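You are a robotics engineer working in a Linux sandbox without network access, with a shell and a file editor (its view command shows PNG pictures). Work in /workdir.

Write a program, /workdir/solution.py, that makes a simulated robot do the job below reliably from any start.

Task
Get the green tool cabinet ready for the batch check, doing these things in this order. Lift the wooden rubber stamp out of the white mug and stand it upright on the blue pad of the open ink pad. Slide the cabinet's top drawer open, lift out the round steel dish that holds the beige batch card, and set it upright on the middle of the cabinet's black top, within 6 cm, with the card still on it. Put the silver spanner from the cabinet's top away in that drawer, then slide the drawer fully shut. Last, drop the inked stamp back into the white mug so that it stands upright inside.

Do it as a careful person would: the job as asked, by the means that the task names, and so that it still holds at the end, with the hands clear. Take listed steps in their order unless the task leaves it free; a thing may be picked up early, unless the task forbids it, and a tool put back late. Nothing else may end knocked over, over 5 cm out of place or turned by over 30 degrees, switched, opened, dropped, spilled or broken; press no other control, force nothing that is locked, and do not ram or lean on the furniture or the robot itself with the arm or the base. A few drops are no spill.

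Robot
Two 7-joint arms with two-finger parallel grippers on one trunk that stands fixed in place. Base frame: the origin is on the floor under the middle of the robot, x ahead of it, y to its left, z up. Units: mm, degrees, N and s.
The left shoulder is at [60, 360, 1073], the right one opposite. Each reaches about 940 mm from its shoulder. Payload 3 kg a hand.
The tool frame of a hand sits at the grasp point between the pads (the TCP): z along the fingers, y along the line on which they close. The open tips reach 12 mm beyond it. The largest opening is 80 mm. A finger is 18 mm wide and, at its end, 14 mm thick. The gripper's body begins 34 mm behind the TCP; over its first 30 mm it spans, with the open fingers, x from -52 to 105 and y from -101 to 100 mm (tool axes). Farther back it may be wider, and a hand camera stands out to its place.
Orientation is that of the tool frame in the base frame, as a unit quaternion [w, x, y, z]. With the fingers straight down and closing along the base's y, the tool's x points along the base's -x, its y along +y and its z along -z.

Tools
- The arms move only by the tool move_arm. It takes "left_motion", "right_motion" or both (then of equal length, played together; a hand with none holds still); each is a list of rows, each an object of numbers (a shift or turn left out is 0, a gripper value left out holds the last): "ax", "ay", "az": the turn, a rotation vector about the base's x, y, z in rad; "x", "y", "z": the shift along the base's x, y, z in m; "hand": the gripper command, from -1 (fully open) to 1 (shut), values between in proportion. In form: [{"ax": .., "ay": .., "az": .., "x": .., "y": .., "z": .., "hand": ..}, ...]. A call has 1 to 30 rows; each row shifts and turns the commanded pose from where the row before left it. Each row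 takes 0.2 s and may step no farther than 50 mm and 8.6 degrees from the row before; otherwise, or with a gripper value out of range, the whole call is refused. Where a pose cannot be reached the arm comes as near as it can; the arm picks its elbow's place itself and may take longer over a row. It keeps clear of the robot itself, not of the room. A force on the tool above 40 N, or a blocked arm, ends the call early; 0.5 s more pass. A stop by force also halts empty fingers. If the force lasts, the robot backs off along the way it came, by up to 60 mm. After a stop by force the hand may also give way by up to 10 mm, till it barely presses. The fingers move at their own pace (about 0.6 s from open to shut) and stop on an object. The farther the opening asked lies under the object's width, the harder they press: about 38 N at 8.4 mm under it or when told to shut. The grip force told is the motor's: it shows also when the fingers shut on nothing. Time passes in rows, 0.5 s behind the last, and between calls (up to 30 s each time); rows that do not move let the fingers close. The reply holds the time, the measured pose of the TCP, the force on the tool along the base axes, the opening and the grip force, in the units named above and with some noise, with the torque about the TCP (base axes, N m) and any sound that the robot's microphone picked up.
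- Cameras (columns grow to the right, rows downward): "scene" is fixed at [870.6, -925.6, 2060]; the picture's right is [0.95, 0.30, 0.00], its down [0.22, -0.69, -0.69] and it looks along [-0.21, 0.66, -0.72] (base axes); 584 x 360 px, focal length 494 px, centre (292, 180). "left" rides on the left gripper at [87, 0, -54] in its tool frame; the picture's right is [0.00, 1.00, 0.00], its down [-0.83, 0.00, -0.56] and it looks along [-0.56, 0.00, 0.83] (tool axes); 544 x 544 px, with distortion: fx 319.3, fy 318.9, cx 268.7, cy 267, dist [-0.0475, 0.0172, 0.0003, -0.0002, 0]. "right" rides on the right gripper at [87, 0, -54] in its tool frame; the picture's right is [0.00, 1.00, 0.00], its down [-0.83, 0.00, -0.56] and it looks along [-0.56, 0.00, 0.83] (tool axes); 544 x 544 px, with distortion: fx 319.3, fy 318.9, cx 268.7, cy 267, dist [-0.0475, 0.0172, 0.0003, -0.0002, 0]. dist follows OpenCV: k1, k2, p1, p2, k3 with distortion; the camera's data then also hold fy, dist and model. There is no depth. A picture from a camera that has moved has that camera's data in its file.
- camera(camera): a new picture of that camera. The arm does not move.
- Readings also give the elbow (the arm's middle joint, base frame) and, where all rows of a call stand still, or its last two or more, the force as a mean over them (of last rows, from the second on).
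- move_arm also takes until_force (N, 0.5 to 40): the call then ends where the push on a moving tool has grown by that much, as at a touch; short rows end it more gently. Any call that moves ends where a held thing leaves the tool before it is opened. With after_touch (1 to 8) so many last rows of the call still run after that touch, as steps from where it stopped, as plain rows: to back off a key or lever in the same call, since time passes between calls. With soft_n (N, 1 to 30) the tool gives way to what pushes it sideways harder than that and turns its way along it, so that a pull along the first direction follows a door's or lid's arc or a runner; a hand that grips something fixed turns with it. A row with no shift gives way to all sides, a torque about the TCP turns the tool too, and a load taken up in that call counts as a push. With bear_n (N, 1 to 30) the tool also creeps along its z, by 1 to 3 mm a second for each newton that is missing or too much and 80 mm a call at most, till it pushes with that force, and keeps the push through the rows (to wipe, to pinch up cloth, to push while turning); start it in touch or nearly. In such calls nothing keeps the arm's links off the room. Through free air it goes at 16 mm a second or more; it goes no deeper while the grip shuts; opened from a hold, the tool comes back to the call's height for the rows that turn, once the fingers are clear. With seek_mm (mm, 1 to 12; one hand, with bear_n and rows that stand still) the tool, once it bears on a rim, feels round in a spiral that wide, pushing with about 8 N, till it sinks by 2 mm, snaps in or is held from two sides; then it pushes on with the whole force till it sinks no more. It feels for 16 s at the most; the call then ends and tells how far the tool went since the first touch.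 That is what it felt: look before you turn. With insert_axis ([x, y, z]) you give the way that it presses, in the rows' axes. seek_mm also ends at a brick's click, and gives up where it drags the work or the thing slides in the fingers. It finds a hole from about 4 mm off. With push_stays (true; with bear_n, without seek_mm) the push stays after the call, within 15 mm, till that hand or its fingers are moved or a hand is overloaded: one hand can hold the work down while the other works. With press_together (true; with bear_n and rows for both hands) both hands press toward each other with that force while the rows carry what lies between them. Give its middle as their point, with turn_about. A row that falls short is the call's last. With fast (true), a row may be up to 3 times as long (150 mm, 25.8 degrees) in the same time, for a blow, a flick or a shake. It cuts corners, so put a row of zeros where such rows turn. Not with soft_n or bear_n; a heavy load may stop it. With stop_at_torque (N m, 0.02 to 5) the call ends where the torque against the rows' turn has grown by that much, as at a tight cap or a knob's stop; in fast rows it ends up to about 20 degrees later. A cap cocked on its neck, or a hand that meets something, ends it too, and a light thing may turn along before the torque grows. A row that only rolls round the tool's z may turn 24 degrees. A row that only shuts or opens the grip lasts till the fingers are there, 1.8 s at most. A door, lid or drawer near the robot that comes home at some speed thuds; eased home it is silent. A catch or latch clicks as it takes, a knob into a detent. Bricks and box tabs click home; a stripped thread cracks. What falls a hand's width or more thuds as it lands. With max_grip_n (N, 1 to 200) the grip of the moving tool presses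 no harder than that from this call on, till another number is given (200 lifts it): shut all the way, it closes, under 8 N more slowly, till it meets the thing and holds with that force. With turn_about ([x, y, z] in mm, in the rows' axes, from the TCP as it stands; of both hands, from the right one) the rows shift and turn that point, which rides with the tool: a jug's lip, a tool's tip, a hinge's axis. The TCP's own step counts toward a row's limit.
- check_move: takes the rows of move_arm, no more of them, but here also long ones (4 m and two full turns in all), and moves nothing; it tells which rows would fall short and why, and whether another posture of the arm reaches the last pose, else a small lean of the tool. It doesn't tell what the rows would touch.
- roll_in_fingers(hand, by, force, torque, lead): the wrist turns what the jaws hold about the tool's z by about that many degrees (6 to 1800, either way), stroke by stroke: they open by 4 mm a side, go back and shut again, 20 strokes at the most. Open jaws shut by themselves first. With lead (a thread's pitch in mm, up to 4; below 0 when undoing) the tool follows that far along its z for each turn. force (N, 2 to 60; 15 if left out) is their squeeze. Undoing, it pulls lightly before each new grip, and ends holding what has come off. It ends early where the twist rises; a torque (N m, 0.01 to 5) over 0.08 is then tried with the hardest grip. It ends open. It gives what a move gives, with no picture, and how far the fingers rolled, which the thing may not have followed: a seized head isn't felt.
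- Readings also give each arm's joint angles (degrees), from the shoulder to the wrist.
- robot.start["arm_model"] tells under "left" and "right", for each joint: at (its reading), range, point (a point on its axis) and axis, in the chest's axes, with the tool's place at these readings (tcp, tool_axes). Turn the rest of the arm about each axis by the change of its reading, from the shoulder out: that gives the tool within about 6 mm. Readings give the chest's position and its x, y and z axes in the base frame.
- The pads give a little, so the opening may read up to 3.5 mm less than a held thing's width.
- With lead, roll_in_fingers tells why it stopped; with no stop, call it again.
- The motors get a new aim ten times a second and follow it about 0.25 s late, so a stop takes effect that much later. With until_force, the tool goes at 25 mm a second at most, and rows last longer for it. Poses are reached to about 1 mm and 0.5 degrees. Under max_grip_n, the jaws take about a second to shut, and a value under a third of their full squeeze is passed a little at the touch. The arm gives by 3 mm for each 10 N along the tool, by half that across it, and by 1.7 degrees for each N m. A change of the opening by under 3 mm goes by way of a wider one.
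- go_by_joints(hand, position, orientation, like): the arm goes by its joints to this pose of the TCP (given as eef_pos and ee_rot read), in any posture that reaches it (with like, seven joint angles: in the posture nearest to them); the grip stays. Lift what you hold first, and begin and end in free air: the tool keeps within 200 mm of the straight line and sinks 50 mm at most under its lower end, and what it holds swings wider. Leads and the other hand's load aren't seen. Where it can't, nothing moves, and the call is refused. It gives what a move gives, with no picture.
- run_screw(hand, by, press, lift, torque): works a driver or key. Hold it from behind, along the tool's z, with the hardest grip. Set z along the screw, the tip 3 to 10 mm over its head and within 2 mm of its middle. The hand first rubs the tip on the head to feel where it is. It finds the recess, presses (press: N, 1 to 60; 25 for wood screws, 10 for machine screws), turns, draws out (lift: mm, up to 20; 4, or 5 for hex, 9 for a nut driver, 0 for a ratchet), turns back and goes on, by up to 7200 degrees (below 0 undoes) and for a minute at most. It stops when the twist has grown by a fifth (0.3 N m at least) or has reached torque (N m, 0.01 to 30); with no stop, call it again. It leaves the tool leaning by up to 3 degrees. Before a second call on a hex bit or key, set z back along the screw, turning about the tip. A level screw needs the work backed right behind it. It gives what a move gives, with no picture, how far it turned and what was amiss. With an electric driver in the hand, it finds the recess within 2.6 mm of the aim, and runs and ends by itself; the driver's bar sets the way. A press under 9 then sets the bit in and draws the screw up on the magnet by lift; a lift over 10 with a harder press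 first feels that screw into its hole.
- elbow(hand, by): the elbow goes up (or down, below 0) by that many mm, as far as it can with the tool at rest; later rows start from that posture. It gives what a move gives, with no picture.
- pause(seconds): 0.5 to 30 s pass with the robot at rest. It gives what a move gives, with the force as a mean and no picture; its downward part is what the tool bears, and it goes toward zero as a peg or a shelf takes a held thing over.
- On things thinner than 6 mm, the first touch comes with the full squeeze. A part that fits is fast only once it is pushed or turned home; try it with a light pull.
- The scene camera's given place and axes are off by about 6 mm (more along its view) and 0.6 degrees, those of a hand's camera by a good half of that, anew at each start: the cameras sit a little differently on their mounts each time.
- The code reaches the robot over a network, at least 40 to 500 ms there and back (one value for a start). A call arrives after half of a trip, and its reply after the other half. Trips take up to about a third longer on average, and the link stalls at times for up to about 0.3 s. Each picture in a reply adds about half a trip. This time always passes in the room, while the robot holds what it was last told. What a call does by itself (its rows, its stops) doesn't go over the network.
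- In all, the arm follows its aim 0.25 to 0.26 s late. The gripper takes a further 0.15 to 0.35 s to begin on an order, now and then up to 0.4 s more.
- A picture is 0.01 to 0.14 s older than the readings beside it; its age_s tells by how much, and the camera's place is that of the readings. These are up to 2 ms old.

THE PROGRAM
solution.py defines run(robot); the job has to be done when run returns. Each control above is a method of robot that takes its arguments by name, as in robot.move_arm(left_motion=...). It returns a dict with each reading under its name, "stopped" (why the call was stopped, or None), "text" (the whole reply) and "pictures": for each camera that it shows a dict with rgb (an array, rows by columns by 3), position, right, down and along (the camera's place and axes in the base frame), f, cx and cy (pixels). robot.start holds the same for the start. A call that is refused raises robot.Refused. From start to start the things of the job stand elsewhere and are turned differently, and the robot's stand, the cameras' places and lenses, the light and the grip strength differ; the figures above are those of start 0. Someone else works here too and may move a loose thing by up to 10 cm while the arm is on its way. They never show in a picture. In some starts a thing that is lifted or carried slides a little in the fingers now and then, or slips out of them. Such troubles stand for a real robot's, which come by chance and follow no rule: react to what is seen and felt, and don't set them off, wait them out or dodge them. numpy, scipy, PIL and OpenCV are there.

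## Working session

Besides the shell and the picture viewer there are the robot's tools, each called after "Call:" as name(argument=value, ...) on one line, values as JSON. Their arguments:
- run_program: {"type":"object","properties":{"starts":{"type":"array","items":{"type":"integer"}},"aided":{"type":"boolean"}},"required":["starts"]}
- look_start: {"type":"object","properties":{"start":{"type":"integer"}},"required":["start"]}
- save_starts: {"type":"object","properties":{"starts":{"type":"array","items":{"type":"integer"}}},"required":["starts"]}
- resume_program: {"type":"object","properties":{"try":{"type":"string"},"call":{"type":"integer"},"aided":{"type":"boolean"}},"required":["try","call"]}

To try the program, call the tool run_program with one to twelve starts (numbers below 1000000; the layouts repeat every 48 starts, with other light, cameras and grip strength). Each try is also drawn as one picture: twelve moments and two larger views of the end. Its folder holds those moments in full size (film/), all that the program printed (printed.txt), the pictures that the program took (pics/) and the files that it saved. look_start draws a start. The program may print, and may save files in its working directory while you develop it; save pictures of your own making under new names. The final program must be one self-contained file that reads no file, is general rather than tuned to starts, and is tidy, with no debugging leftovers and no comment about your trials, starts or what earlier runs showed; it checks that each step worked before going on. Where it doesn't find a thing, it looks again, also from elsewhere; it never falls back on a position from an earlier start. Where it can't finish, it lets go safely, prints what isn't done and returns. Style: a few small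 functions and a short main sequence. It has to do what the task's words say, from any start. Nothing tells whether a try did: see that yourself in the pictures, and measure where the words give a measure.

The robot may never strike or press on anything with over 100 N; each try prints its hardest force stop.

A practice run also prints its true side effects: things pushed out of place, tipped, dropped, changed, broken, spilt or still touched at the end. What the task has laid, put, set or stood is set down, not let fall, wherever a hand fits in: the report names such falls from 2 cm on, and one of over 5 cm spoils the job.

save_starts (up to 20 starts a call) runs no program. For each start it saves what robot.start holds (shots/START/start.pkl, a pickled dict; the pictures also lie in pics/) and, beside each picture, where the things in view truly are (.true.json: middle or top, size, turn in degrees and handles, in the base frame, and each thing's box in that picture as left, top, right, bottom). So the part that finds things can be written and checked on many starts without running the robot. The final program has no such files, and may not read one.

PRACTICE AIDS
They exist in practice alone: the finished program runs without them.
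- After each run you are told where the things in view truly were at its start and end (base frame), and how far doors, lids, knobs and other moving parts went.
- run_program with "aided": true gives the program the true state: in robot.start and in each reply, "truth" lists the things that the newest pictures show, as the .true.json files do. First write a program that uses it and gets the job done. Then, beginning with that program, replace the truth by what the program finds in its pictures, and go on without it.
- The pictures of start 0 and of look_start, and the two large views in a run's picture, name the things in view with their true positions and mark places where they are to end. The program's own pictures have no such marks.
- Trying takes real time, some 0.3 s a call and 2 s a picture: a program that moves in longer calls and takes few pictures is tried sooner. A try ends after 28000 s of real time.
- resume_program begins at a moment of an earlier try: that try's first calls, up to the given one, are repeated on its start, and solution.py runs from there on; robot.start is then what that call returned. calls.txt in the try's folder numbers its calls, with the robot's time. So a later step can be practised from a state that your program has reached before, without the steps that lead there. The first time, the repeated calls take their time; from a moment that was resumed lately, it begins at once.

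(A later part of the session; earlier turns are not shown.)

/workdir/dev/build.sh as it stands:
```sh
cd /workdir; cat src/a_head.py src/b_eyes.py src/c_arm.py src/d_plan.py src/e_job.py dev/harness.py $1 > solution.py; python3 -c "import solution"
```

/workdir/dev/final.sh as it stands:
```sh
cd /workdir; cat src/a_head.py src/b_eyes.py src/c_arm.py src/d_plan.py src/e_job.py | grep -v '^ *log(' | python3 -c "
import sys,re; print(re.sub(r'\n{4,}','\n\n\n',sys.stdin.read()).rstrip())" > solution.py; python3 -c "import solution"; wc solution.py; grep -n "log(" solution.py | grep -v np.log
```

```bash
cd /workdir && sh dev/build.sh; cat src/b_eyes.py
```

```text
# --------------------------------------------------------------------------------------- seeing
# A shape is a table of points on a thing's edges: x, y, z, the outward normal, the colour on the
# inner side, and whether the point counts only while it lies on the silhouette.

DARK, BRIGHT, GREY, BLUE, WOOD, CARD = range(6)
FINGER_TIPS = 0.22                              # the slope of the ray under which the fingers hide a hand's view


def colour_maps(rgb, mat):
    """How much each pixel is of each colour, judged against the colour of the black mat."""
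    def above(value, limit, blur):
        return ((value - limit) / blur + 0.5).clip(0, 1)

    r, g, b = np.moveaxis(np.log((rgb + 4) / (mat + 4)), -1, 0)
    light, green = np.exp((r + g + b) / 3), above(g - (r + b) / 2, 0.15, 0.14)
    wood = above(r - g, 0.18, 0.1) * above(r - b, 0.4, 0.24)
    card = above(r - b, 0.17, 0.14) * above(light, 2, 1) * (1 - wood) * (1 - green)
    plain = 1 - np.max([green, above(b - r, 0.2, 0.2), wood], 0)
    return np.float32([plain * above(-light, -1.9, 1), plain * (1 - card) * above(light, 2, 1.4),
                       plain * above(-abs(light - 1.8), -0.6, 0.4), above(b - r, 0.55, 0.5) * (1 - green),
                       wood * above(g - r, -0.72, 0.1), card])


def edge(points, normals, colour, smooth=0, apart=0):
    points, normals = np.broadcast_arrays(np.array(points, float), unit(np.array(normals, float)))
    return np.c_[points, normals, np.tile([colour, smooth, apart], (len(points), 1))]


def rectangle(half_x, half_y, z, colour, step):
    xs, ys = (np.linspace(-half, half, 4 * round(half / step) + 1)[1::2] for half in (half_x, half_y))
    return np.vstack([edge(grid(xs, [s * half_y], [z]), [0, s, 0], colour) for s in (-1, 1)]
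                     + [edge(grid([s * half_x], ys, [z]), [s, 0, 0], colour) for s in (-1, 1)])


def circle(radius, z, colour, count, outward=1, x=0):
    return edge(ring(radius, z, count) + [x, 0, 0], ring(outward, 0, count), colour)


def turned(profile, colour, count):
    """A surface turned on a lathe, through points (radius, height) from the bottom up."""
    slopes = np.gradient(np.array(profile, float), axis=0)
    return np.vstack([edge(ring(radius, z, count), ring(up, -out, count), colour, 1)
                      for (radius, z), (out, up) in zip(profile, slopes)])


def block(half, z, colour):
    """The twelve rounded edges of a block."""
    edges = []
    for axis, a, b, angle in product(range(3), (-1, 1), (-1, 1), np.radians([15, 45, 75])):
        normal, (long, wide, high) = np.array([0, a * np.cos(angle), b * np.sin(angle)]), np.roll(half, -axis)
        points = grid(np.linspace(-long, long, round(long / 3) + 1)[1:-1], [a * (wide - 2)], [b * (high - 2)])
        edges.append(edge(np.roll(points + 2 * normal, axis, 1) + [0, 0, z], np.roll(normal, axis), colour, 1))
    return np.vstack(edges)


MOUTH = circle(40.8, 79, BRIGHT, 54)


def mug_shape():
    handle = []
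    for angle in np.radians(range(-60, 61, 15)):
        out = np.array([np.cos(angle), 0, np.sin(angle)])
        normals = ring(1, count=12)[:, :2] @ [out, [0, 1, 0]]
        handle.append(edge([45, 0, 48] + out * [28, 0, 24] + normals * [3, 6.5, 3], normals, BRIGHT, 1))
    wall = turned([(35, 0), (39, 1), (41.5, 4), (42.5, 10), (42.5, 25), (42.5, 40), (42.5, 55)], BRIGHT, 36)
    return np.vstack([MOUTH, wall, *handle])


def spanner_shape():
    shaft = [edge([[x, s * (7.6 + x / 70), 3.5] for x in range(-54, 55, 9)], [0, s, 0], BRIGHT) for s in (-1, 1)]
    return np.vstack([*shaft, circle(15.5, 3, BRIGHT, 12, x=73)[[2, 3, 4, 8, 9, 10]], edge([[68, 0, 3]], [1, 0, 0], BRIGHT),
                      circle(11.5, 7, BRIGHT, 10, x=-76)[2:9], circle(6.5, 8, BRIGHT, 4, -1, x=-76)])


def edgewise_shape():
    """The spanner standing on its edge."""
    normals = ring(1, count=24)[1::2, [2, 0, 1]]
    section = 2 * normals + [0, 0, 4.5] * np.sign(normals)
    return np.vstack([edge(section + [x, 0, 13], normals, BRIGHT, 1) for x in range(-81, 82, 9)])


def dish_shape():
    card = rectangle(63.7, 38.3, CARD_HEIGHT, CARD, 6)
    return np.vstack([card[np.hypot(card[:, 0], card[:, 1]) > 54], circle(55.3, 35, DARK, 36, -1)])


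BASE = np.array([30, 14.6, 8.1])                # half sizes of the stamp's block
STAMP_HANDLE = [(7.3, 17), (7, 26), (6.4, 35), (10, 45), (14.2, 54), (15.7, 61), (14.2, 67), (10.5, 71.5), (6, 74), (1, 75)]
STAMP_PARTS = [np.vstack([grid(*[(-half, half) for half in BASE - 3 + extra]) for extra in 3 * np.eye(3)]) + [0, 0, 9.5],
               *[np.vstack([ring(*point) for point in part]) for part in (STAMP_HANDLE[:3], STAMP_HANDLE[2:])]]


def stamp_shape():
    return np.vstack([block(BASE, 9.5, WOOD), turned(STAMP_HANDLE[1:], WOOD, 18)])


def pad_shape():
    return np.vstack([rectangle(50.5, 31.5, 0, BLUE, 8), *[edge(grid(range(-36, 37, 18), [0], [-4]), [0, -1, 0], GREY, apart=y) for y in (58, 82)]])


def rim_shape(eye):
    """Where the mat ends, seen from a point: the near parts of the rim hide a strip of it."""
    shape = rectangle(*MAT, TOP, DARK, 25)
    shape[((eye - shape[:, :3]) * shape[:, 3:6]).sum(1) > 0, 2] = RIM - 3
    return shape


# For each thing: its shape; a colour that shows within some mm of its axis at some height; the step
# between the turns tried; the least match; and the ways it can rest.
Looks = namedtuple("Looks", "shape colour spread height step least rests")
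LOOKS = {"dish": Looks(dish_shape(), CARD, 42, CARD_HEIGHT, 10, 0.3, [at()]),
         "mug": Looks(mug_shape(), BRIGHT, 24, 45, 20, 0.35, [at()]),
         "pad": Looks(pad_shape(), BLUE, 30, 0, 10, 0.35, [at(z=PAD_HEIGHT)]),
         "spanner": Looks(spanner_shape(), BRIGHT, 0, 4, 6, 0.48, [at()]),
         "stamp": Looks(stamp_shape(), WOOD, 0, KNOB, 15, 0.5,
                        [at(), at(z=16) @ turn("x", 89), at(z=35.4) @ turn("y", 108)])}
EDGEWISE = LOOKS["spanner"]._replace(shape=edgewise_shape(), height=13)
FINGER_EDGES = np.vstack([edge([*grid([7.7], [s * 49.8], range(-1, 12, 2)), *grid(range(-7, 6, 2), [s * 49], [-4.5])],
                               [0, s, 0], DARK) for s in (-1, 1)])


def climb(score, pose, steps, pivot=0):
    """The best pose near a given one, and its score.  The steps say what may change: shifts along x and y,
    a turn about z, a shift along z, turns about x and y; the turns are about a point on the pose's z axis."""
    centre = (pose @ [0, 0, pivot, 1])[:3]

    def changed(by):
        by, spin = np.r_[by, np.zeros(6 - len(by))], np.eye(4)
        spin[:3, :3] = Rotation.from_rotvec(np.radians(by[[4, 5, 2]])).as_matrix()
        return shifted(spin @ shifted(pose, -centre), centre + by[[0, 1, 3]])

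    simplex = np.vstack([np.zeros(len(steps)), np.diag(steps)])
    found = minimize(lambda by: -score(changed(by)[None])[0], simplex[0], method="Nelder-Mead",
                     options=dict(initial_simplex=simplex, xatol=0.1, fatol=1e-3, maxfev=80 * len(steps)))
    return changed(found.x), -found.fun


def camera_pose(picture):
    return np.vstack([np.column_stack([picture[key] for key in ("right", "down", "along", "position")]), [0, 0, 0, 1]])


class View:
    """A picture freed of distortion and sorted into colours, and the pose of its camera."""

    def __init__(self, picture, pose):
        self.pose = pose
        self.lens = np.array([[picture["f"], 0, picture["cx"]], [0, picture.get("fy", picture["f"]), picture["cy"]], [0, 0, 1]])
        self.rgb = cv2.GaussianBlur(np.float32(cv2.undistort(picture["rgb"], self.lens, picture.get("dist"))), (0, 0), 0.6)
        rows, columns = np.indices(self.rgb.shape[:2])
        self.rays = np.float32(np.dstack([columns, rows, np.ones_like(rows)]) @ np.linalg.inv(self.lens).T)
        self.clear = self.rays[..., 1] < (FINGER_TIPS if "dist" in picture else 1)

    def balance(self, where=True):
        """Take the darker of the colourless pixels in some part of the picture for the mat's black."""
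        logs = np.log(self.rgb + 4)
        grey = (np.ptp(logs, axis=2) < 0.35) & (logs[..., 1] - logs[..., 0] < 0.1)
        grey &= where if (grey & where).sum() > 3000 else True
        grey &= logs.mean(2) < np.percentile(logs.mean(2)[grey], 10) + 0.5
        self.maps = colour_maps(self.rgb, np.median(self.rgb[grey], 0))

    def ground(self, height):
        """For each pixel, x and y of what it shows if that lies at this height."""
        rays = np.moveaxis(self.rays @ self.pose[:3, :3].T, -1, 0)
        return self.pose[:2, 3, None, None] + rays[:2] * (height - self.pose[2, 3]) / rays[2].clip(None, -1e-3)

    def share(self, points):
        """The share of the points that lie in the clear part of the picture."""
        x, y, depth = placed(np.linalg.inv(self.pose), points).T
        return np.mean((abs(x) < 0.84 * depth) & (y > -0.84 * depth) & (y < FINGER_TIPS * depth))

    def cover(self, pose, *parts):
        """The pixels that some convex parts of a thing take up."""
        canvas = np.zeros(self.clear.shape, np.uint8)
        for points in parts:
            seen = placed(np.linalg.inv(self.pose) @ pose, points) @ self.lens.T
            cv2.fillConvexPoly(canvas, cv2.convexHull(np.int32(8 * seen[:, :2] / seen[:, 2:].clip(20))), 1, shift=3)
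        return canvas.view(bool)

    def stamp_matcher(self, near, visible):
        """A function that tells for poses of the stamp how well its silhouette fills the wood in the picture;
        covering white, which may be its label, costs less than covering anything else."""
        wood = self.maps[WOOD] * visible
        label = cv2.morphologyEx(self.maps[[WOOD, BRIGHT, CARD]].max(0), cv2.MORPH_CLOSE, np.ones((5, 5))) * visible - wood
        total = wood[self.cover(near, grid((-60, 60), (-60, 60), (-25, 100)))].sum() + 30
        gain = 2 * wood - visible + 0.7 * label
        return lambda poses: np.array([gain[self.cover(pose, *STAMP_PARTS)].sum() / total for pose in poses])

    def matcher(self, shape, width, near, visible):
        """A function that tells for many poses how well the shape's edges lie on those in the picture."""
        pixel = max(np.linalg.norm(near - self.pose[:3, 3]), 60) / self.lens[0, 0]
        width, height = max(width, 1.1 * pixel), len(self.clear)
        colours, layer = np.unique(shape[:, 6].astype(int), return_inverse=True)
        sheet = np.float32(np.vstack([np.where(visible, cv2.GaussianBlur(self.maps[colour], (0, 0), width / pixel), np.nan)
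                                      for colour in colours]))
        points, normals, smooth = np.float32(shape[:, :3]), np.float32(shape[:, 3:6]), np.float32(shape[:, 7])
        probes = np.float32(np.c_[np.vstack([points + s * (width + shape[:, 8:]) * normals for s in (-1, 1)]), np.ones(2 * len(shape))])

        def match(poses):
            seen = np.linalg.inv(self.pose) @ poses
            u, v, depth = np.moveaxis(np.float32(self.lens @ seen[:, :3]) @ probes.T, 1, 0)
            u, v = u / depth.clip(1), v / depth.clip(1)
            u[(v < 0) | (v > height - 1)] = -9
            values = cv2.remap(sheet, u, v + np.float32(np.tile(layer * height, 2)), cv2.INTER_LINEAR, borderValue=np.nan)
            contrast = np.nan_to_num(values[:, :len(shape)] - values[:, len(shape):])
            eye = np.float32(np.linalg.inv(seen)[:, :3, 3])
            facing = (eye @ normals.T - (points * normals).sum(1)) / np.linalg.norm(eye - points.mean(0), axis=1)[:, None]
            weights = np.exp(-smooth * (facing / 0.22) ** 2)
            return (weights * contrast).sum(1) / weights.sum(1) / 0.68
        return lambda poses: np.concatenate([match(poses[first:first + 500]) for first in range(0, len(poses), 500)])

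    def search(self, looks, rest, visible, region, hint):
        """The best pose, with its match, of a thing that rests in a given way somewhere in a region."""
        key = (rest @ [0, 0, looks.height, 1])[:3]
        x, y = self.ground(key[2])
        hits = visible & region(x, y) & (self.maps[looks.colour] > 0.5)
        if hits.sum() < 20:
            return None, 0
        around = grid(*[range(-looks.spread, looks.spread + 1, 6)] * 2) @ [1, 1j]
        spots = np.unique(np.unique(6 * np.round((x[hits] + 1j * y[hits]) / 6))[:, None] + around[abs(around) <= looks.spread])
        turns = np.array([at(yaw=yaw) @ shifted(rest, -key * [1, 1, 0]) for yaw in range(0, 360, looks.step)])
        spots = np.c_[spots.real, spots.imag, np.zeros(len(spots))]
        rough = self.matcher(looks.shape, 4, np.median(spots, 0) + [0, 0, key[2]], visible)
        scores = np.array([rough(shifted(np.tile(pose, (len(spots), 1, 1)), spots)) for pose in turns])
        best = scores.max(1)
        peaks = np.argsort(-best * (best >= np.maximum(np.roll(best, 1), np.roll(best, -1))))[:3]
        seeds = [shifted(turns[i], spots[scores[i].argmax()]) for i in peaks]
        seeds += [hint] if hint is not None and np.allclose(hint[2], rest[2], atol=0.5) else []
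        fine = self.matcher(looks.shape, 1.3, seeds[0][:3, 3], visible)
        fits = [climb(fine, climb(rough, seed, [3, 3, 5], looks.height)[0], [1.5, 1.5, 2], looks.height) for seed in seeds]
        if looks.colour == WOOD:
            fits = [(pose, self.stamp_matcher(pose, visible)([pose])[0]) for pose, _ in fits]
        return max(((pose, (score + likeness(pose, hint)) * region(*(pose @ [0, 0, looks.height, 1])[:2]))
                    for pose, score in fits), key=lambda fit: fit[1])

    def search_stamp(self, wood, support):
        """The best pose, with its match, of a stamp that rests anyhow, its lowest point at about some height."""
        x, y = (np.median(values[wood]) for values in self.ground(support + 25))
        seeds = np.array([at(x, y, support + 25, yaw) @ turn(axis, tilt) @ at(z=-30)
                          for yaw, axis, tilt in product(range(0, 360, 30), "xy", (15, 50, 80, 105))])
        match = self.stamp_matcher(at(x, y, support - 10), self.clear)

        def score_of(poses):
            return match(poses) - ((placed(poses, np.vstack(STAMP_PARTS))[..., 2].min(1) - support) / 45) ** 2

        fits = [climb(score_of, seeds[i], [4, 4, 12, 4, 12, 12], 30) for i in np.argsort(-match(seeds))[:4]]
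        return climb(score_of, max(fits, key=lambda fit: fit[1])[0], [2, 2, 5, 2, 5, 5], 30)


def likeness(pose, hint):
    """The credit that a fit gets for agreeing with where the thing was last."""
    return 0 if hint is None else 0.04 * (gap(pose, hint) < 15) + 0.02 * (gap(pose, hint) < 110) * (pose * hint)[:3, :3].sum()


def camera_mount(start, hand):
    """How a hand's camera really sits, told by where its picture shows the open fingers."""
    picture = start["pictures"][hand]
    view, tool = View(picture, np.eye(4)), np.linalg.inv(camera_pose(picture)) @ tool_pose(start, hand)
    view.maps = -np.log(view.rgb.mean(2) + 4)[None]
    match = view.matcher(FINGER_EDGES, 0.7, tool[:3, 3], True)
    shifts = np.array([at(*by) for by in grid(range(-9, 10), range(-9, 10), range(-14, 15, 2))])
    shift = shifts[match(shifts @ tool).argmax()]
    return np.linalg.inv(climb(lambda poses: match(poses @ tool), shift, [0.5, 0.5, 0.3, 1])[0])


def fit_cabinet(views, pose, widths):
    for width in widths:
        matches = [view.matcher(rim_shape((np.linalg.inv(pose) @ view.pose)[:3, 3]), width, pose[:3, 3] + [0, 0, TOP], view.clear)
                   for view in views]
        pose, score = climb(lambda poses: sum(match(poses) for match in matches), pose, [width, width, width / 5])
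    return pose, score


class Eyes:
    """Finds the cabinet, and with the hands' cameras the things on and in it."""

    def __init__(self, robot, room):
        self.robot, self.room = robot, room
        self.mounts = {"scene": np.eye(4), **{hand: camera_mount(robot.start, hand) for hand in ("left", "right")}}
        views = [self.base_view(camera, picture) for camera, picture in robot.start["pictures"].items()]
        poses = np.array([at(x, y, 0, yaw) for x, y, yaw in grid(range(450, 1101, 25), range(-700, 701, 25), range(-75, 76, 5))])
        scores = sum(view.matcher(rectangle(*MAT, TOP + 6, DARK, 60), 20, [800, 0, TOP], view.clear)(poses) for view in views)
        self.cabinet = fit_cabinet(views, poses[scores.argmax()], (20, 10))[0]

    def base_view(self, camera, picture):
        view = View(picture, camera_pose(picture) @ self.mounts[camera])
        view.balance()
        return view

    def picture(self, hand):
        return self.robot.camera(camera=hand)["pictures"][hand]

    def align(self, hand):
        """Fit the cabinet closely to a hand's view of its top; False if that shows too little of it."""
        pose, score = fit_cabinet([self.base_view(hand, self.picture(hand))], self.cabinet, (15, 5, 2))
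        if score > 0.5:
            self.cabinet = pose
        return score > 0.5

    def view(self, hand):
        picture = self.picture(hand)
        view = View(picture, np.linalg.inv(self.cabinet) @ camera_pose(picture) @ self.mounts[hand])
        view.balance(on_mat(*view.ground(TOP)) & view.clear)
        return view

    def places(self, view, name, things):
        """Where to search for a thing: how it may rest, what of the picture shows that, the region, a weight."""
        out, visible = self.room.drawer, view.clear.copy()
        if name != "stamp":
            visible &= cv2.dilate(view.maps[WOOD], np.ones((9, 9))) < 0.5
            for other in {"dish", "mug"} & set(things) - {name}:
                visible &= ~view.cover(things[other], LOOKS[other].shape[:, :3])
        elif "mug" in things:
            mouth = view.cover(things["mug"], ring(41, MUG_HEIGHT))
            yield at(z=TOP + MUG_FLOOR), visible & mouth, over(things["mug"], 15, 15), 1.15
            visible &= ~mouth
        for rest in LOOKS[name].rests:
            if name == "stamp" and "pad" in things:
                yield shifted(rest, [0, 0, TOP + PAD_HEIGHT]), visible, over(things["pad"], 58, 40), 1
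                yield shifted(rest, [0, 0, TOP]), visible, lambda x, y: on_mat(x, y) & ~over(things["pad"], 68, 50)(x, y), 1
            else:
                yield shifted(rest, [0, 0, TOP]), visible, on_mat, 1
        if out > 50 and name in ("dish", "spanner"):
            x, y = view.ground(PULL_TOP)
            opening = (x > INSIDE_FRONT - out) & (abs(y) < INSIDE_SIDE) & (np.maximum(x, view.ground(RIM)[0]) < FACE)
            yield at(z=FLOOR), visible & opening, lambda x, y: abs(y) < INSIDE_SIDE, 1

    def odd_rests(self, view):
        """Fits, with their weights, of a stamp that leans on something or is caught on the mug."""
        wood = (view.maps[WOOD] > 0.5) & view.clear & over(at(), *MAT + 25)(*view.ground(TOP + 25))
        mug = self.room.things.get("mug", at(2000))
        if (wood & ~view.cover(mug, ring(44, MUG_HEIGHT))).sum() < 0.25 * wood.sum() + 100:
            return []
        fits = [view.search_stamp(wood, support) for support in (TOP, TOP + MUG_HEIGHT - 30, TOP + MUG_HEIGHT)]
        return [(pose, score, 0.95 - gap(pose, view.pose) / 5000) for pose, score in fits
                if pose is fits[0][0] or gap(pose, mug @ at(z=70)) < 65]

    def survey(self, view, *wanted, **held):
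        """Note the poses of the wanted things, and of any other that has moved; returns the names of those seen."""
        things, seen = self.room.things, set()
        for name in (name for name in LOOKS if name not in held):
            guises = [(LOOKS[name], 1)] + [(EDGEWISE, 0.7)] * (name == "spanner" and name in wanted)
            fits = [(*view.search(looks, *place, things.get(name)), weight * trust)
                    for *place, weight in self.places(view, name, {**things, **held}) for looks, trust in guises]
            if name == "stamp" and name in wanted and max(score * weight for _, score, weight in fits) < 0.9:
                fits += self.odd_rests(view)
            pose, score, weight = max(fits, key=lambda fit: fit[1] * fit[2])
            if name == "stamp" and score > 0 and np.isclose(pose[2, 3], TOP + MUG_FLOOR):
                pose = at(*pose[:3, 3])                 # only the round knob shows in the mug
            score *= score > 0 and weight * view.share(placed(pose, LOOKS[name].shape[:, :3])) ** 2
            log("   see", name, round(score, 2), pose, name in wanted)
            if score > LOOKS[name].least + 0.1 * (name not in wanted):
                seen.add(name)
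                if name in wanted or name not in things or gap(pose, things[name]) > 12:
                    things[name] = pose
        return seen

    def stamp_in_hand(self, view, expected):
        """The pose of the held stamp, which may have turned or tilted in the fingers."""
        match, knob = view.stamp_matcher(expected, np.ones_like(view.clear)), expected @ [0, 0, KNOB, 1]

        def score_of(poses):
            moved, tilted = (poses @ [0, 0, KNOB, 1] - knob) / 60, poses[:, :, 2] - expected[:, 2]
            return match(poses) - (moved ** 2 + 0.6 * tilted ** 2).sum(1) + 0.015 * (poses[:, :, 0] @ expected[:, 0] - 1)

        seeds = [climb(score_of, expected @ at(yaw=yaw), [2, 2, 15, 2, 8, 8], KNOB) for yaw in (0, -45, 45, 90)]
        pose, score = climb(score_of, max(seeds, key=lambda seed: seed[1])[0], [1, 1, 4, 1, 2, 2], KNOB)
        log('   held', round(score, 2), pose)
        return pose if score > 0.5 else expected

    def fit_mouth(self, view, stamp):
        """If the stamp is held over the mug, tell the mug's place more closely by its rim."""
        mug = self.room.things["mug"]
        if gap(stamp, mug @ at(z=MUG_HEIGHT)) < 55:
            visible = view.clear & (cv2.dilate(view.maps[WOOD], np.ones((9, 9))) < 0.5) & ~view.cover(stamp, *STAMP_PARTS)
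            pose, score = climb(view.matcher(MOUTH, 1.3, stamp[:3, 3], visible), mug, [1.5, 1.5])
            if score > 0.35 and gap(pose, mug) < 6:
                self.room.things["mug"] = pose


def over(pose, half_x, half_y):
    """A test for whether points lie over a rectangle."""
    (a, b, _, x0), (c, d, _, y0) = pose[:2]
    return lambda x, y: (abs(a * (x - x0) + c * (y - y0)) < half_x) & (abs(b * (x - x0) + d * (y - y0)) < half_y)


on_mat = over(at(), *MAT)
```

Call:
run_program(starts=[543,546,549], aided=true)

```text
start 543: the program ran to its end; ended at 343 s after 162 calls; force stops 0; side effects: none; picture: runs/047_start543/film.png
truly, at the start (base frame, mm): rubber stamp middle [776.0, -150.0, 1003.0], turned 0.0 degrees; ink pad top [938.0, 318.0, 974.0], turned 114.0 degrees; top tool cabinet drawer middle [719.0, 50.0, 872.0], slid to 0.0 (shut 0.0, open 375.0); tool cabinet top top [818.0, 50.0, 960.0], turned -90.0 degrees; spanner middle [647.0, 0.0, 964.0], turned -110.0 degrees; enamel mug middle [791.0, -150.0, 1000.0], turned 0.0 degrees
truly, at the end (base frame, mm): rubber stamp middle [779.0, -150.0, 1003.0], turned 0.0 degrees; ink pad top [938.0, 318.0, 974.0], turned 114.0 degrees; top tool cabinet drawer middle [719.0, 50.0, 872.0], slid to -0.0 (shut 0.0, open 375.0); steel parts dish middle [814.0, 52.0, 977.0], turned 37.0 degrees; tool cabinet top top [818.0, 50.0, 960.0], turned -90.0 degrees; enamel mug middle [791.0, -150.0, 1000.0], turned 0.0 degrees; rubber mallet middle [370.0, -728.0, 929.0], turned 85.0 degrees
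truly, parts that move: top tool cabinet drawer slides from 0 (shut) to 375 (open) mm: 0 at the start, 0 to 368.3 on the way, -0 at the end; second tool cabinet drawer slides from 0 (shut) to 375 (open) mm: 0 at the start, 0 to 0 on the way, 0 at the end; third tool cabinet drawer slides from 0 (shut) to 375 (open) mm: 0 at the start, 0 to 0 on the way, 0 at the end; fourth tool cabinet drawer slides from 0 (shut) to 375 (open) mm: 0 at the start, 0 to 0 on the way, 0 at the end

start 546: the program ran to its end; ended at 576 s after 297 calls; force stops 1, the hardest at 40 N; side effects: none; picture: runs/047_start546/film.png
truly, at the start (base frame, mm): rubber stamp middle [747.0, -200.0, 1003.0], turned 0.0 degrees; ink pad top [817.0, 153.0, 974.0], turned -79.0 degrees; top tool cabinet drawer middle [769.0, 0.0, 872.0], slid to 0.0 (shut 0.0, open 375.0); tool cabinet top top [868.0, 0.0, 960.0], turned -90.0 degrees; spanner middle [667.0, -30.0, 964.0], turned 90.0 degrees; enamel mug middle [762.0, -200.0, 1000.0], turned 0.0 degrees
truly, at the end (base frame, mm): rubber stamp middle [750.0, -201.0, 1003.0], turned -179.0 degrees; ink pad top [818.0, 153.0, 974.0], turned -79.0 degrees; top tool cabinet drawer middle [769.0, 0.0, 872.0], slid to -0.0 (shut 0.0, open 375.0); steel parts dish middle [867.0, 0.0, 977.0], turned -158.0 degrees; tool cabinet top top [868.0, 0.0, 960.0], turned -90.0 degrees; enamel mug middle [763.0, -202.0, 1000.0], turned -1.0 degrees; rubber mallet middle [420.0, -778.0, 929.0], turned 85.0 degrees
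truly, parts that move: top tool cabinet drawer slides from 0 (shut) to 375 (open) mm: 0 at the start, 0 to 364.1 on the way, -0 at the end; second tool cabinet drawer slides from 0 (shut) to 375 (open) mm: 0 at the start, 0 to 0 on the way, 0 at the end; third tool cabinet drawer slides from 0 (shut) to 375 (open) mm: 0 at the start, 0 to 0 on the way, 0 at the end; fourth tool cabinet drawer slides from 0 (shut) to 375 (open) mm: 0 at the start, 0 to 0 on the way, 0 at the end

start 549: the program ran to its end; ended at 686 s after 289 calls; force stops 0; side effects: none; picture: runs/047_start549/film.png
truly, at the start (base frame, mm): rubber stamp middle [744.0, -250.0, 1003.0], turned 0.0 degrees; ink pad top [933.0, 94.0, 974.0], turned 28.0 degrees; top tool cabinet drawer middle [769.0, -50.0, 872.0], slid to 0.0 (shut 0.0, open 375.0); tool cabinet top top [868.0, -50.0, 960.0], turned -90.0 degrees; spanner middle [736.0, 36.0, 964.0], turned -85.0 degrees; enamel mug middle [759.0, -250.0, 1000.0], turned 0.0 degrees; ink pad middle [916.0, 126.0, 968.0], turned 28.0 degrees
truly, at the end (base frame, mm): rubber stamp middle [975.0, 24.0, 976.0], turned 25.0 degrees; ink pad top [933.0, 94.0, 974.0], turned 28.0 degrees; top tool cabinet drawer middle [769.0, -50.0, 872.0], slid to -0.0 (shut 0.0, open 375.0); steel parts dish middle [865.0, -52.0, 977.0], turned -80.0 degrees; tool cabinet top top [868.0, -50.0, 960.0], turned -90.0 degrees; enamel mug middle [759.0, -250.0, 1000.0], turned 0.0 degrees
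truly, parts that move: top tool cabinet drawer slides from 0 (shut) to 375 (open) mm: 0 at the start, 0 to 366.3 on the way, -0 at the end; second tool cabinet drawer slides from 0 (shut) to 375 (open) mm: 0 at the start, 0 to 0 on the way, 0 at the end; third tool cabinet drawer slides from 0 (shut) to 375 (open) mm: 0 at the start, 0 to 0 on the way, 0 at the end; fourth tool cabinet drawer slides from 0 (shut) to 375 (open) mm: 0 at the start, 0 to 0 on the way, 0 at the end
Stopped: I can't get the stamp to its place. Not done: put the stamp back in the mug
```

```bash
cd /workdir && cat dev/brief.sh; echo ---546; grep -n -i -B6 -A8 "stopped\|force on the tool\|40 N" runs/047_start546/log.txt | cut -c1-230 | head -80; echo ---549; grep -n "^plan\|^shove\|stamp!\|early" runs/047_start549/log.txt | cut -c1-170
```

```text
for d in "$@"; do echo == $d; grep -E "^(plan|shove|REFUSED|Stopped|cabinet|early|drawer|cpu|pull)|WRONG|stopped|reach|left the|slid|thud|heard" $d/log.txt | grep -v "hand): touch" | grep -v "was None" | cut -c1-220; cat $d/printed.txt; done
---546
26-#15 26.0 R move 5  [-113.8  -63.  1122.1] F [ 0  0 -1] w 29.6 q [22 47  2 40 -2 93 24]
27-#16 camera right
28-   held stamp! 0.95 [-114  -63 1054] y-1 err [-0.5  0.2 -0.1]
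29-   see mug 0.44 [-119 -198  960] y-1 err [ 1.3 -0.  -0. ]
30-   see spanner 1.07 [-199  -27  960] y89 err [ 1.4  0.6 -0. ]
31-#17 27.9 R move 2  [-113.9  -62.8 1121.8] F [-1  0 -1] w 29.6 q [22 47  2 40 -2 93 23]
32:#18 33.0 R move 23 3 [-120.   -60.1 1028.6] F [0 0 0] w 29.6 q [22 41  3 65 -2 75 24] stopped in row 21 (right hand): touch
33-early 0.4507208983958986
34-#19 34.0 R move 1  [-120.   -60.1 1028.6] F [ 0 -1  0] w 35.7 q [22 41  3 65 -2 75 24]
35-#20 35.2 R move 3  [-121.3  -61.9 1098.8] F [-1  1  0] w 35.7 q [22 41  3 54 -2 85 23]
36-#21 36.3 R move 1  [-122.1  -63.6 1138.4] F [0 1 0] w 35.7 q [22 45  3 42 -2 94 23]
37-#22 camera right
38-   see mug 0.54 [-120 -197  960] y-1 err [ 0.6  1.  -0. ]
39-   see spanner 1.06 [-200  -28  960] y89 err [ 0.5  0.2 -0. ]
40-   see stamp! 1.04 [-121  -59  960] y1 err [-1.4 -0.3  0.4]
--
48-   see mug 0.33 [-119 -197  960] y-3 err [ 1.8  1.3 -0. ]
49-   see spanner 0.33 [-198  -29  960] y89 err [ 2.2 -0.7 -0. ]
50-   see stamp! 1.05 [-119  -59  960] y0 err [0.1 0.4 0.4]
51-#29 49.5 L move 6  [-118.2  -59.8 1053.5] F [0 1 0] w 37.8 q [ 27  44   5  60   5  62 -31]
52-#30 51.9 L move 9 4 [-119.3  -61.4 1029. ] F [0 0 1] w 37.8 q [ 27  45   5  62   5  59 -31]
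53-#31 53.0 L move 1  [-119.2  -61.4 1029.3] F [ 0 -1 -1] w 29.3 q [ 27  45   5  62   5  59 -31]
54:#32 55.5 L move 7  [-113.6  -58.7 1124.4] F [0 1 0] w 0.1 q [ 27  48   5  42   4  76 -30] stopped in row 7 (left hand): the held thing left the tool; the commanded pose is now the measured one
55-#33 56.7 L move 1  [-113.5  -58.7 1124.4] F [1 0 1] w 35.8 q [ 27  48   5  42   4  76 -30]
56-#34 57.4 L move 1  [-113.5  -58.7 1124.4] F [0 0 0] w 35.8 q [ 27  48   5  42   4  76 -30]
57-#35 58.6 L move 3  [-148.   -36.8 1220.9] F [0 0 1] w 35.8 q [ 27  40   6  42   4  84 -29]
58-#36 60.9 L go_b 0  [-372.7  564.9 1350.2] F [0 0 1] w 35.8 q [-25  -9   0  87   0 102   0]
59-#37 64.2 R go_b 0  [-350.2  -60.  1370.6] F [1 0 0] w 35.7 q [23  0 12 76 -5 98 34]
60-#38 camera right
61-   see mug 0.68 [-120 -201  960] y0 err [ 0.5 -2.5 -0. ]
62-   see pad 0.97 [-52 152 974] y-79 err [-1.9 -2.4 -0. ]
--
73-#44 75.9 L move 6  [-118.3  -60.5 1052.9] F [1 0 0] w 38.0 q [ 27  47   4  54   8  67 -46]
74-#45 78.3 L move 9 4 [-121.   -58.5 1030.1] F [ 0  0 -1] w 38.0 q [ 27  46   4  59   8  63 -46]
75-#46 79.5 L move 1  [-120.9  -58.5 1030. ] F [0 0 0] w 29.3 q [ 27  46   4  59   8  63 -46]
76-#47 81.6 L move 7  [-122.3  -51.9 1123.2] F [0 0 0] w 29.3 q [ 26  47   5  44   7  77 -44]
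77-#48 camera left
78-   held stamp! 0.94 [-121  -52 1052] y2 err [ 0.7 -0.2 -0.5]
79:#49 84.5 L move 18  [-100.9   15.1 1133.2] F [0 1 1] w 0.0 q [ 27  38  -3  59   6  69 -16] stopped in row 8 (left hand): the held thing left the tool; the commanded pose is now the measured one
80-      off [-25.5 -54.7  -5.8] lean 14
81-#50 85.7 L move 1  [-101.    14.6 1133.7] F [0 0 0] w 36.0 q [ 27  38  -3  59   6  69 -16]
82-#51 86.4 L move 1  [-101.    14.6 1133.7] F [0 0 0] w 36.0 q [ 27  38  -3  59   6  69 -16]
83-#52 87.6 L move 2  [-112.6   19.  1221.1] F [0 0 0] w 36.0 q [ 26  41  -2  40   6  84 -15]
84-#53 89.5 L go_b 0  [-331.7   15.6 1370.5] F [0 0 0] w 36.0 q [ 43  10  -5  62  -4 101  36]
85-#54 camera left
86-   see mug 0.64 [-119 -200  960] y0 err [ 1.9 -2.  -0. ]
87-   see pad! 0.95 [-50 154 974] y-79 err [-0.3 -0.7 -0. ]
--
106-#65 117.8 R move 24  [-112.6   -3.1 1117.3] F [ 0  0 -1] w 30.0 q [ 24  53 -15  37  47  93  85]
107-      off [ 0.4  0.6 -3.8] lean 34
108-#66 camera right
109-   held stamp! 0.89 [-113  -61 1111] y-178 t88 err [0.  0.6 1.9] true [-113  -61 1109] y179 t87 tilt 88
110-   see pad 1.18 [-53 154 974] y-79 err [-2.8 -0.6 -0. ]
111-#67 119.7 R move 3  [-109.5   -2.8 1091. ] F [0 2 0] w 30.0 q [ 28  51 -21  44  50  89  81]
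112:#68 123.3 R move 26 3 [-117.3   -1.6 1028.9] F [0 0 0] w 0.0 q [ 31  48 -20  59  50  80  75] stopped in row 14 (right hand): the held thing left the tool; the commanded pose is now the measured one
113-early 46.77736529805635
114-#69 124.5 R move 1  [-117.    -1.8 1028.6] F [0 1 0] w 36.9 q [ 31  48 -20  59  50  80  75]
115-#70 125.7 R move 3  [-117.    -1.9 1099.8] F [0 0 0] w 36.9 q [ 29  48 -20  49  49  88  82]
116-#71 126.8 R move 3  [-146.3  -16.8 1216.3] F [0 1 0] w 36.9 q [ 26  43 -18  40  47  98  89]
117-      off [-0.6 -0.6 -3.7] lean 34
118-#72 128.9 R go_b 0  [-347.7   -1.8 1370.4] F [0 0 0] w 36.9 q [ 42   8  -2  65  -5 100  38]
119-#73 camera right
120-   see mug 0.68 [-118 -202  960] y0 err [ 1.3 -1.7 -0. ]
--
138-   see mug 0.36 [-118 -202  960] y-7 err [ 2.1 -1.9 -0. ]
139-   see spanner 0.55 [-199  -31  960] y88 err [ 1.4 -3.  -0. ]
140-#84 155.6 L move 24  [ -66.2  -28.  1117.3] F [-1  0  0] w 30.1 q [  12   36   17   82  -42   14 -146]
141-#85 camera left
142-   held stamp! 0.70 [ -65  -32 1052] y76 err [ 2.4 -7.7 -2.4] WRONG true [ -68  -25 1054] y65 t7 tilt 8
143-#86 157.6 L move 3  [ -66.3  -28.8 1116.9] F [ 0 -1 -1] w 30.1 q [  27   34    0   80  -55   20 -120]
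144:#87 162.8 L move 23 3 [ -65.5  -27.4 1025.9] F [0 1 0] w 30.1 q [  33   41  -10   81  -63   12 -106] stopped in row 21 (left hand): touch
145-early 0.7004975088456202
146-#88 164.0 L move 1  [ -65.5  -27.4 1025.9] F [ 0  1 -1] w 37.1 q [  33   41  -10   81  -63   12 -106]
147-#89 165.2 L move 3  [ -64.8  -28.6 1100.3] F [0 0 0] w 37.1 q [  29   36   -2   80  -55   18 -118]
148-#90 166.5 L move 3  [-187.4  -11.3 1134.4] F [0 0 0] w 37.1 q [  36   13   -7  107  -69   19 -101]
149-#91 camera left
150-   see mug 0.45 [-118 -201  960] y-2 err [ 2.1 -1.5 -0. ]
151-   see pad 0.93 [-50 152 974] y-79 err [-0.3 -2.8 -0. ]
152-   see stamp! 1.03 [-64 -29 960] y79 err [ 1.2 -1.5 -0. ]
--
---549
10:   see stamp! 0.94 [-123 -201  964] y0 err [ 0.1 -2.7 -0. ]
11:plan stamp -4.9 left True
12:plan relay stamp 17.6 right
18:   see stamp! 1.16 [-122 -199  964] y0 err [ 1.  -0.8 -0. ]
24:   held stamp! 0.96 [-123 -198 1053] y0 err [-0.  -0.  -0.5]
28:   held stamp! 0.96 [-109  -91 1056] y0 err [-0.7  0.1  0.2]
32:early 0.24927870828368803
38:   see stamp! 1.04 [-120  -90  960] y0 err [-0.4 -0.1 -0. ]
39:plan stamp 14.8 left True
47:   see stamp! 1.03 [-121  -92  960] y1 err [-1.9 -2.1 -0. ]
53:   held stamp! 0.93 [-109  -91 1051] y-1 t4 err [-1.7 -2.   2.2] true [-108  -89 1049] y-1 t3 tilt 4
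66:   see stamp! 0.81 [ 63  24 976] y-125 t89 err [-4.3 -2.7 -0. ] WRONG true [ 67  26 976] y-122 t90 tilt 89
67:plan stamp 9.1 left False
74:   see stamp! 1.00 [ 66  27 976] y-122 t89 err [-1.3  0.4 -0. ] true [ 67  26 976] y-122 t90 tilt 89
80:   held stamp! 0.81 [  49   39 1110] y-113 t84 err [ 2.   6.8 -4.1] WRONG true [  47   32 1114] y-125 t90 tilt 89
84:   held stamp! 0.75 [   0    0 1048] y113 err [ 4.  -2.8 -2.2] WRONG true [  -4    3 1050] y100 t5 tilt 6
87:   held stamp! 0.76 [  -2    0 1053] y85 err [ 2.2 -4.7 -3.2] WRONG true [  -4    5 1056] y76 t5 tilt 5
90:early -0.7750324935275561
96:   see stamp! 1.03 [ -3   3 960] y81 err [-1.5 -1.6 -0. ]
97:plan stamp -1.9 left True
98:plan relay stamp 9.6 right
106:   see stamp! 1.05 [ -2   4 960] y81 err [-0.5 -0.6 -0. ]
112:   held stamp! 0.96 [  -3    4 1055] y81 err [-2.4 -0.4 -0. ]
116:   held stamp! 0.95 [-108  -90 1054] y0 err [ 0.4  1.6 -0.3]
120:early 0.0945867410107013
126:   see stamp! 1.04 [-121  -92  960] y0 err [-1.2  0.5  0.1]
127:plan stamp 14.8 left True
135:   see stamp! 1.03 [-122  -95  960] y0 err [-2.4 -2.6 -0. ]
150:   see stamp! 0.97 [-117  -96  960] y-3 err [-1.6 -1.7 -0. ]
151:plan stamp 14.8 left True
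158:   see stamp! 1.02 [-117  -97  960] y-2 err [-2.  -2.7 -0. ]
164:   held stamp! 0.94 [-118  -99 1055] y-3 err [-1.4 -1.7  1. ]
167:   held stamp! 0.94 [ -60   45 1069] y29 err [-0.9 -2.2  0.9]
171:   held stamp! 0.95 [  64  143 1054] y28 err [-0.6 -2.3  0.3]
174:early 0.3374639326936091
181:   see stamp! 1.02 [ 63 143 974] y25 err [-0.8 -1.9 -0. ]
194:shove 51.07564624620096 left [-355.7   40.   914. ] [ 0.  0. -1.] [-210.3    0.     0. ]
209:plan dish 30.8 right True
226:early 4.044899736127245
232:plan spanner 30.8 left True
250:early 11.101201781432884
258:plan spanner 30.8 left True
278:plan spanner 30.8 left True
297:plan spanner 30.8 left True
312:plan spanner 26.0 left True
327:plan spanner 26.0 left True
345:plan spanner 27.8 left True
364:early 0.49513137312148636
370:shove 58.0 left [-657.8  -40.   921.3] [ 0.4  0.  -0.9] [390.8   0.    0. ]
388:   see stamp! 0.91 [ 64 144 974] y25 err [ 0.6 -1.3 -0. ]
389:plan stamp -4.8 left True
390:plan relay stamp 14.8 left
397:   see stamp! 1.03 [ 62 143 974] y26 err [-0.9 -2.1 -0. ]
411:   see stamp! 0.82 [ 91 111 976] y26 t89 err [ 0.1 -0.8 -0. ] true [ 91 111 976] y25 t90 tilt 89
412:plan stamp -inf None False
```

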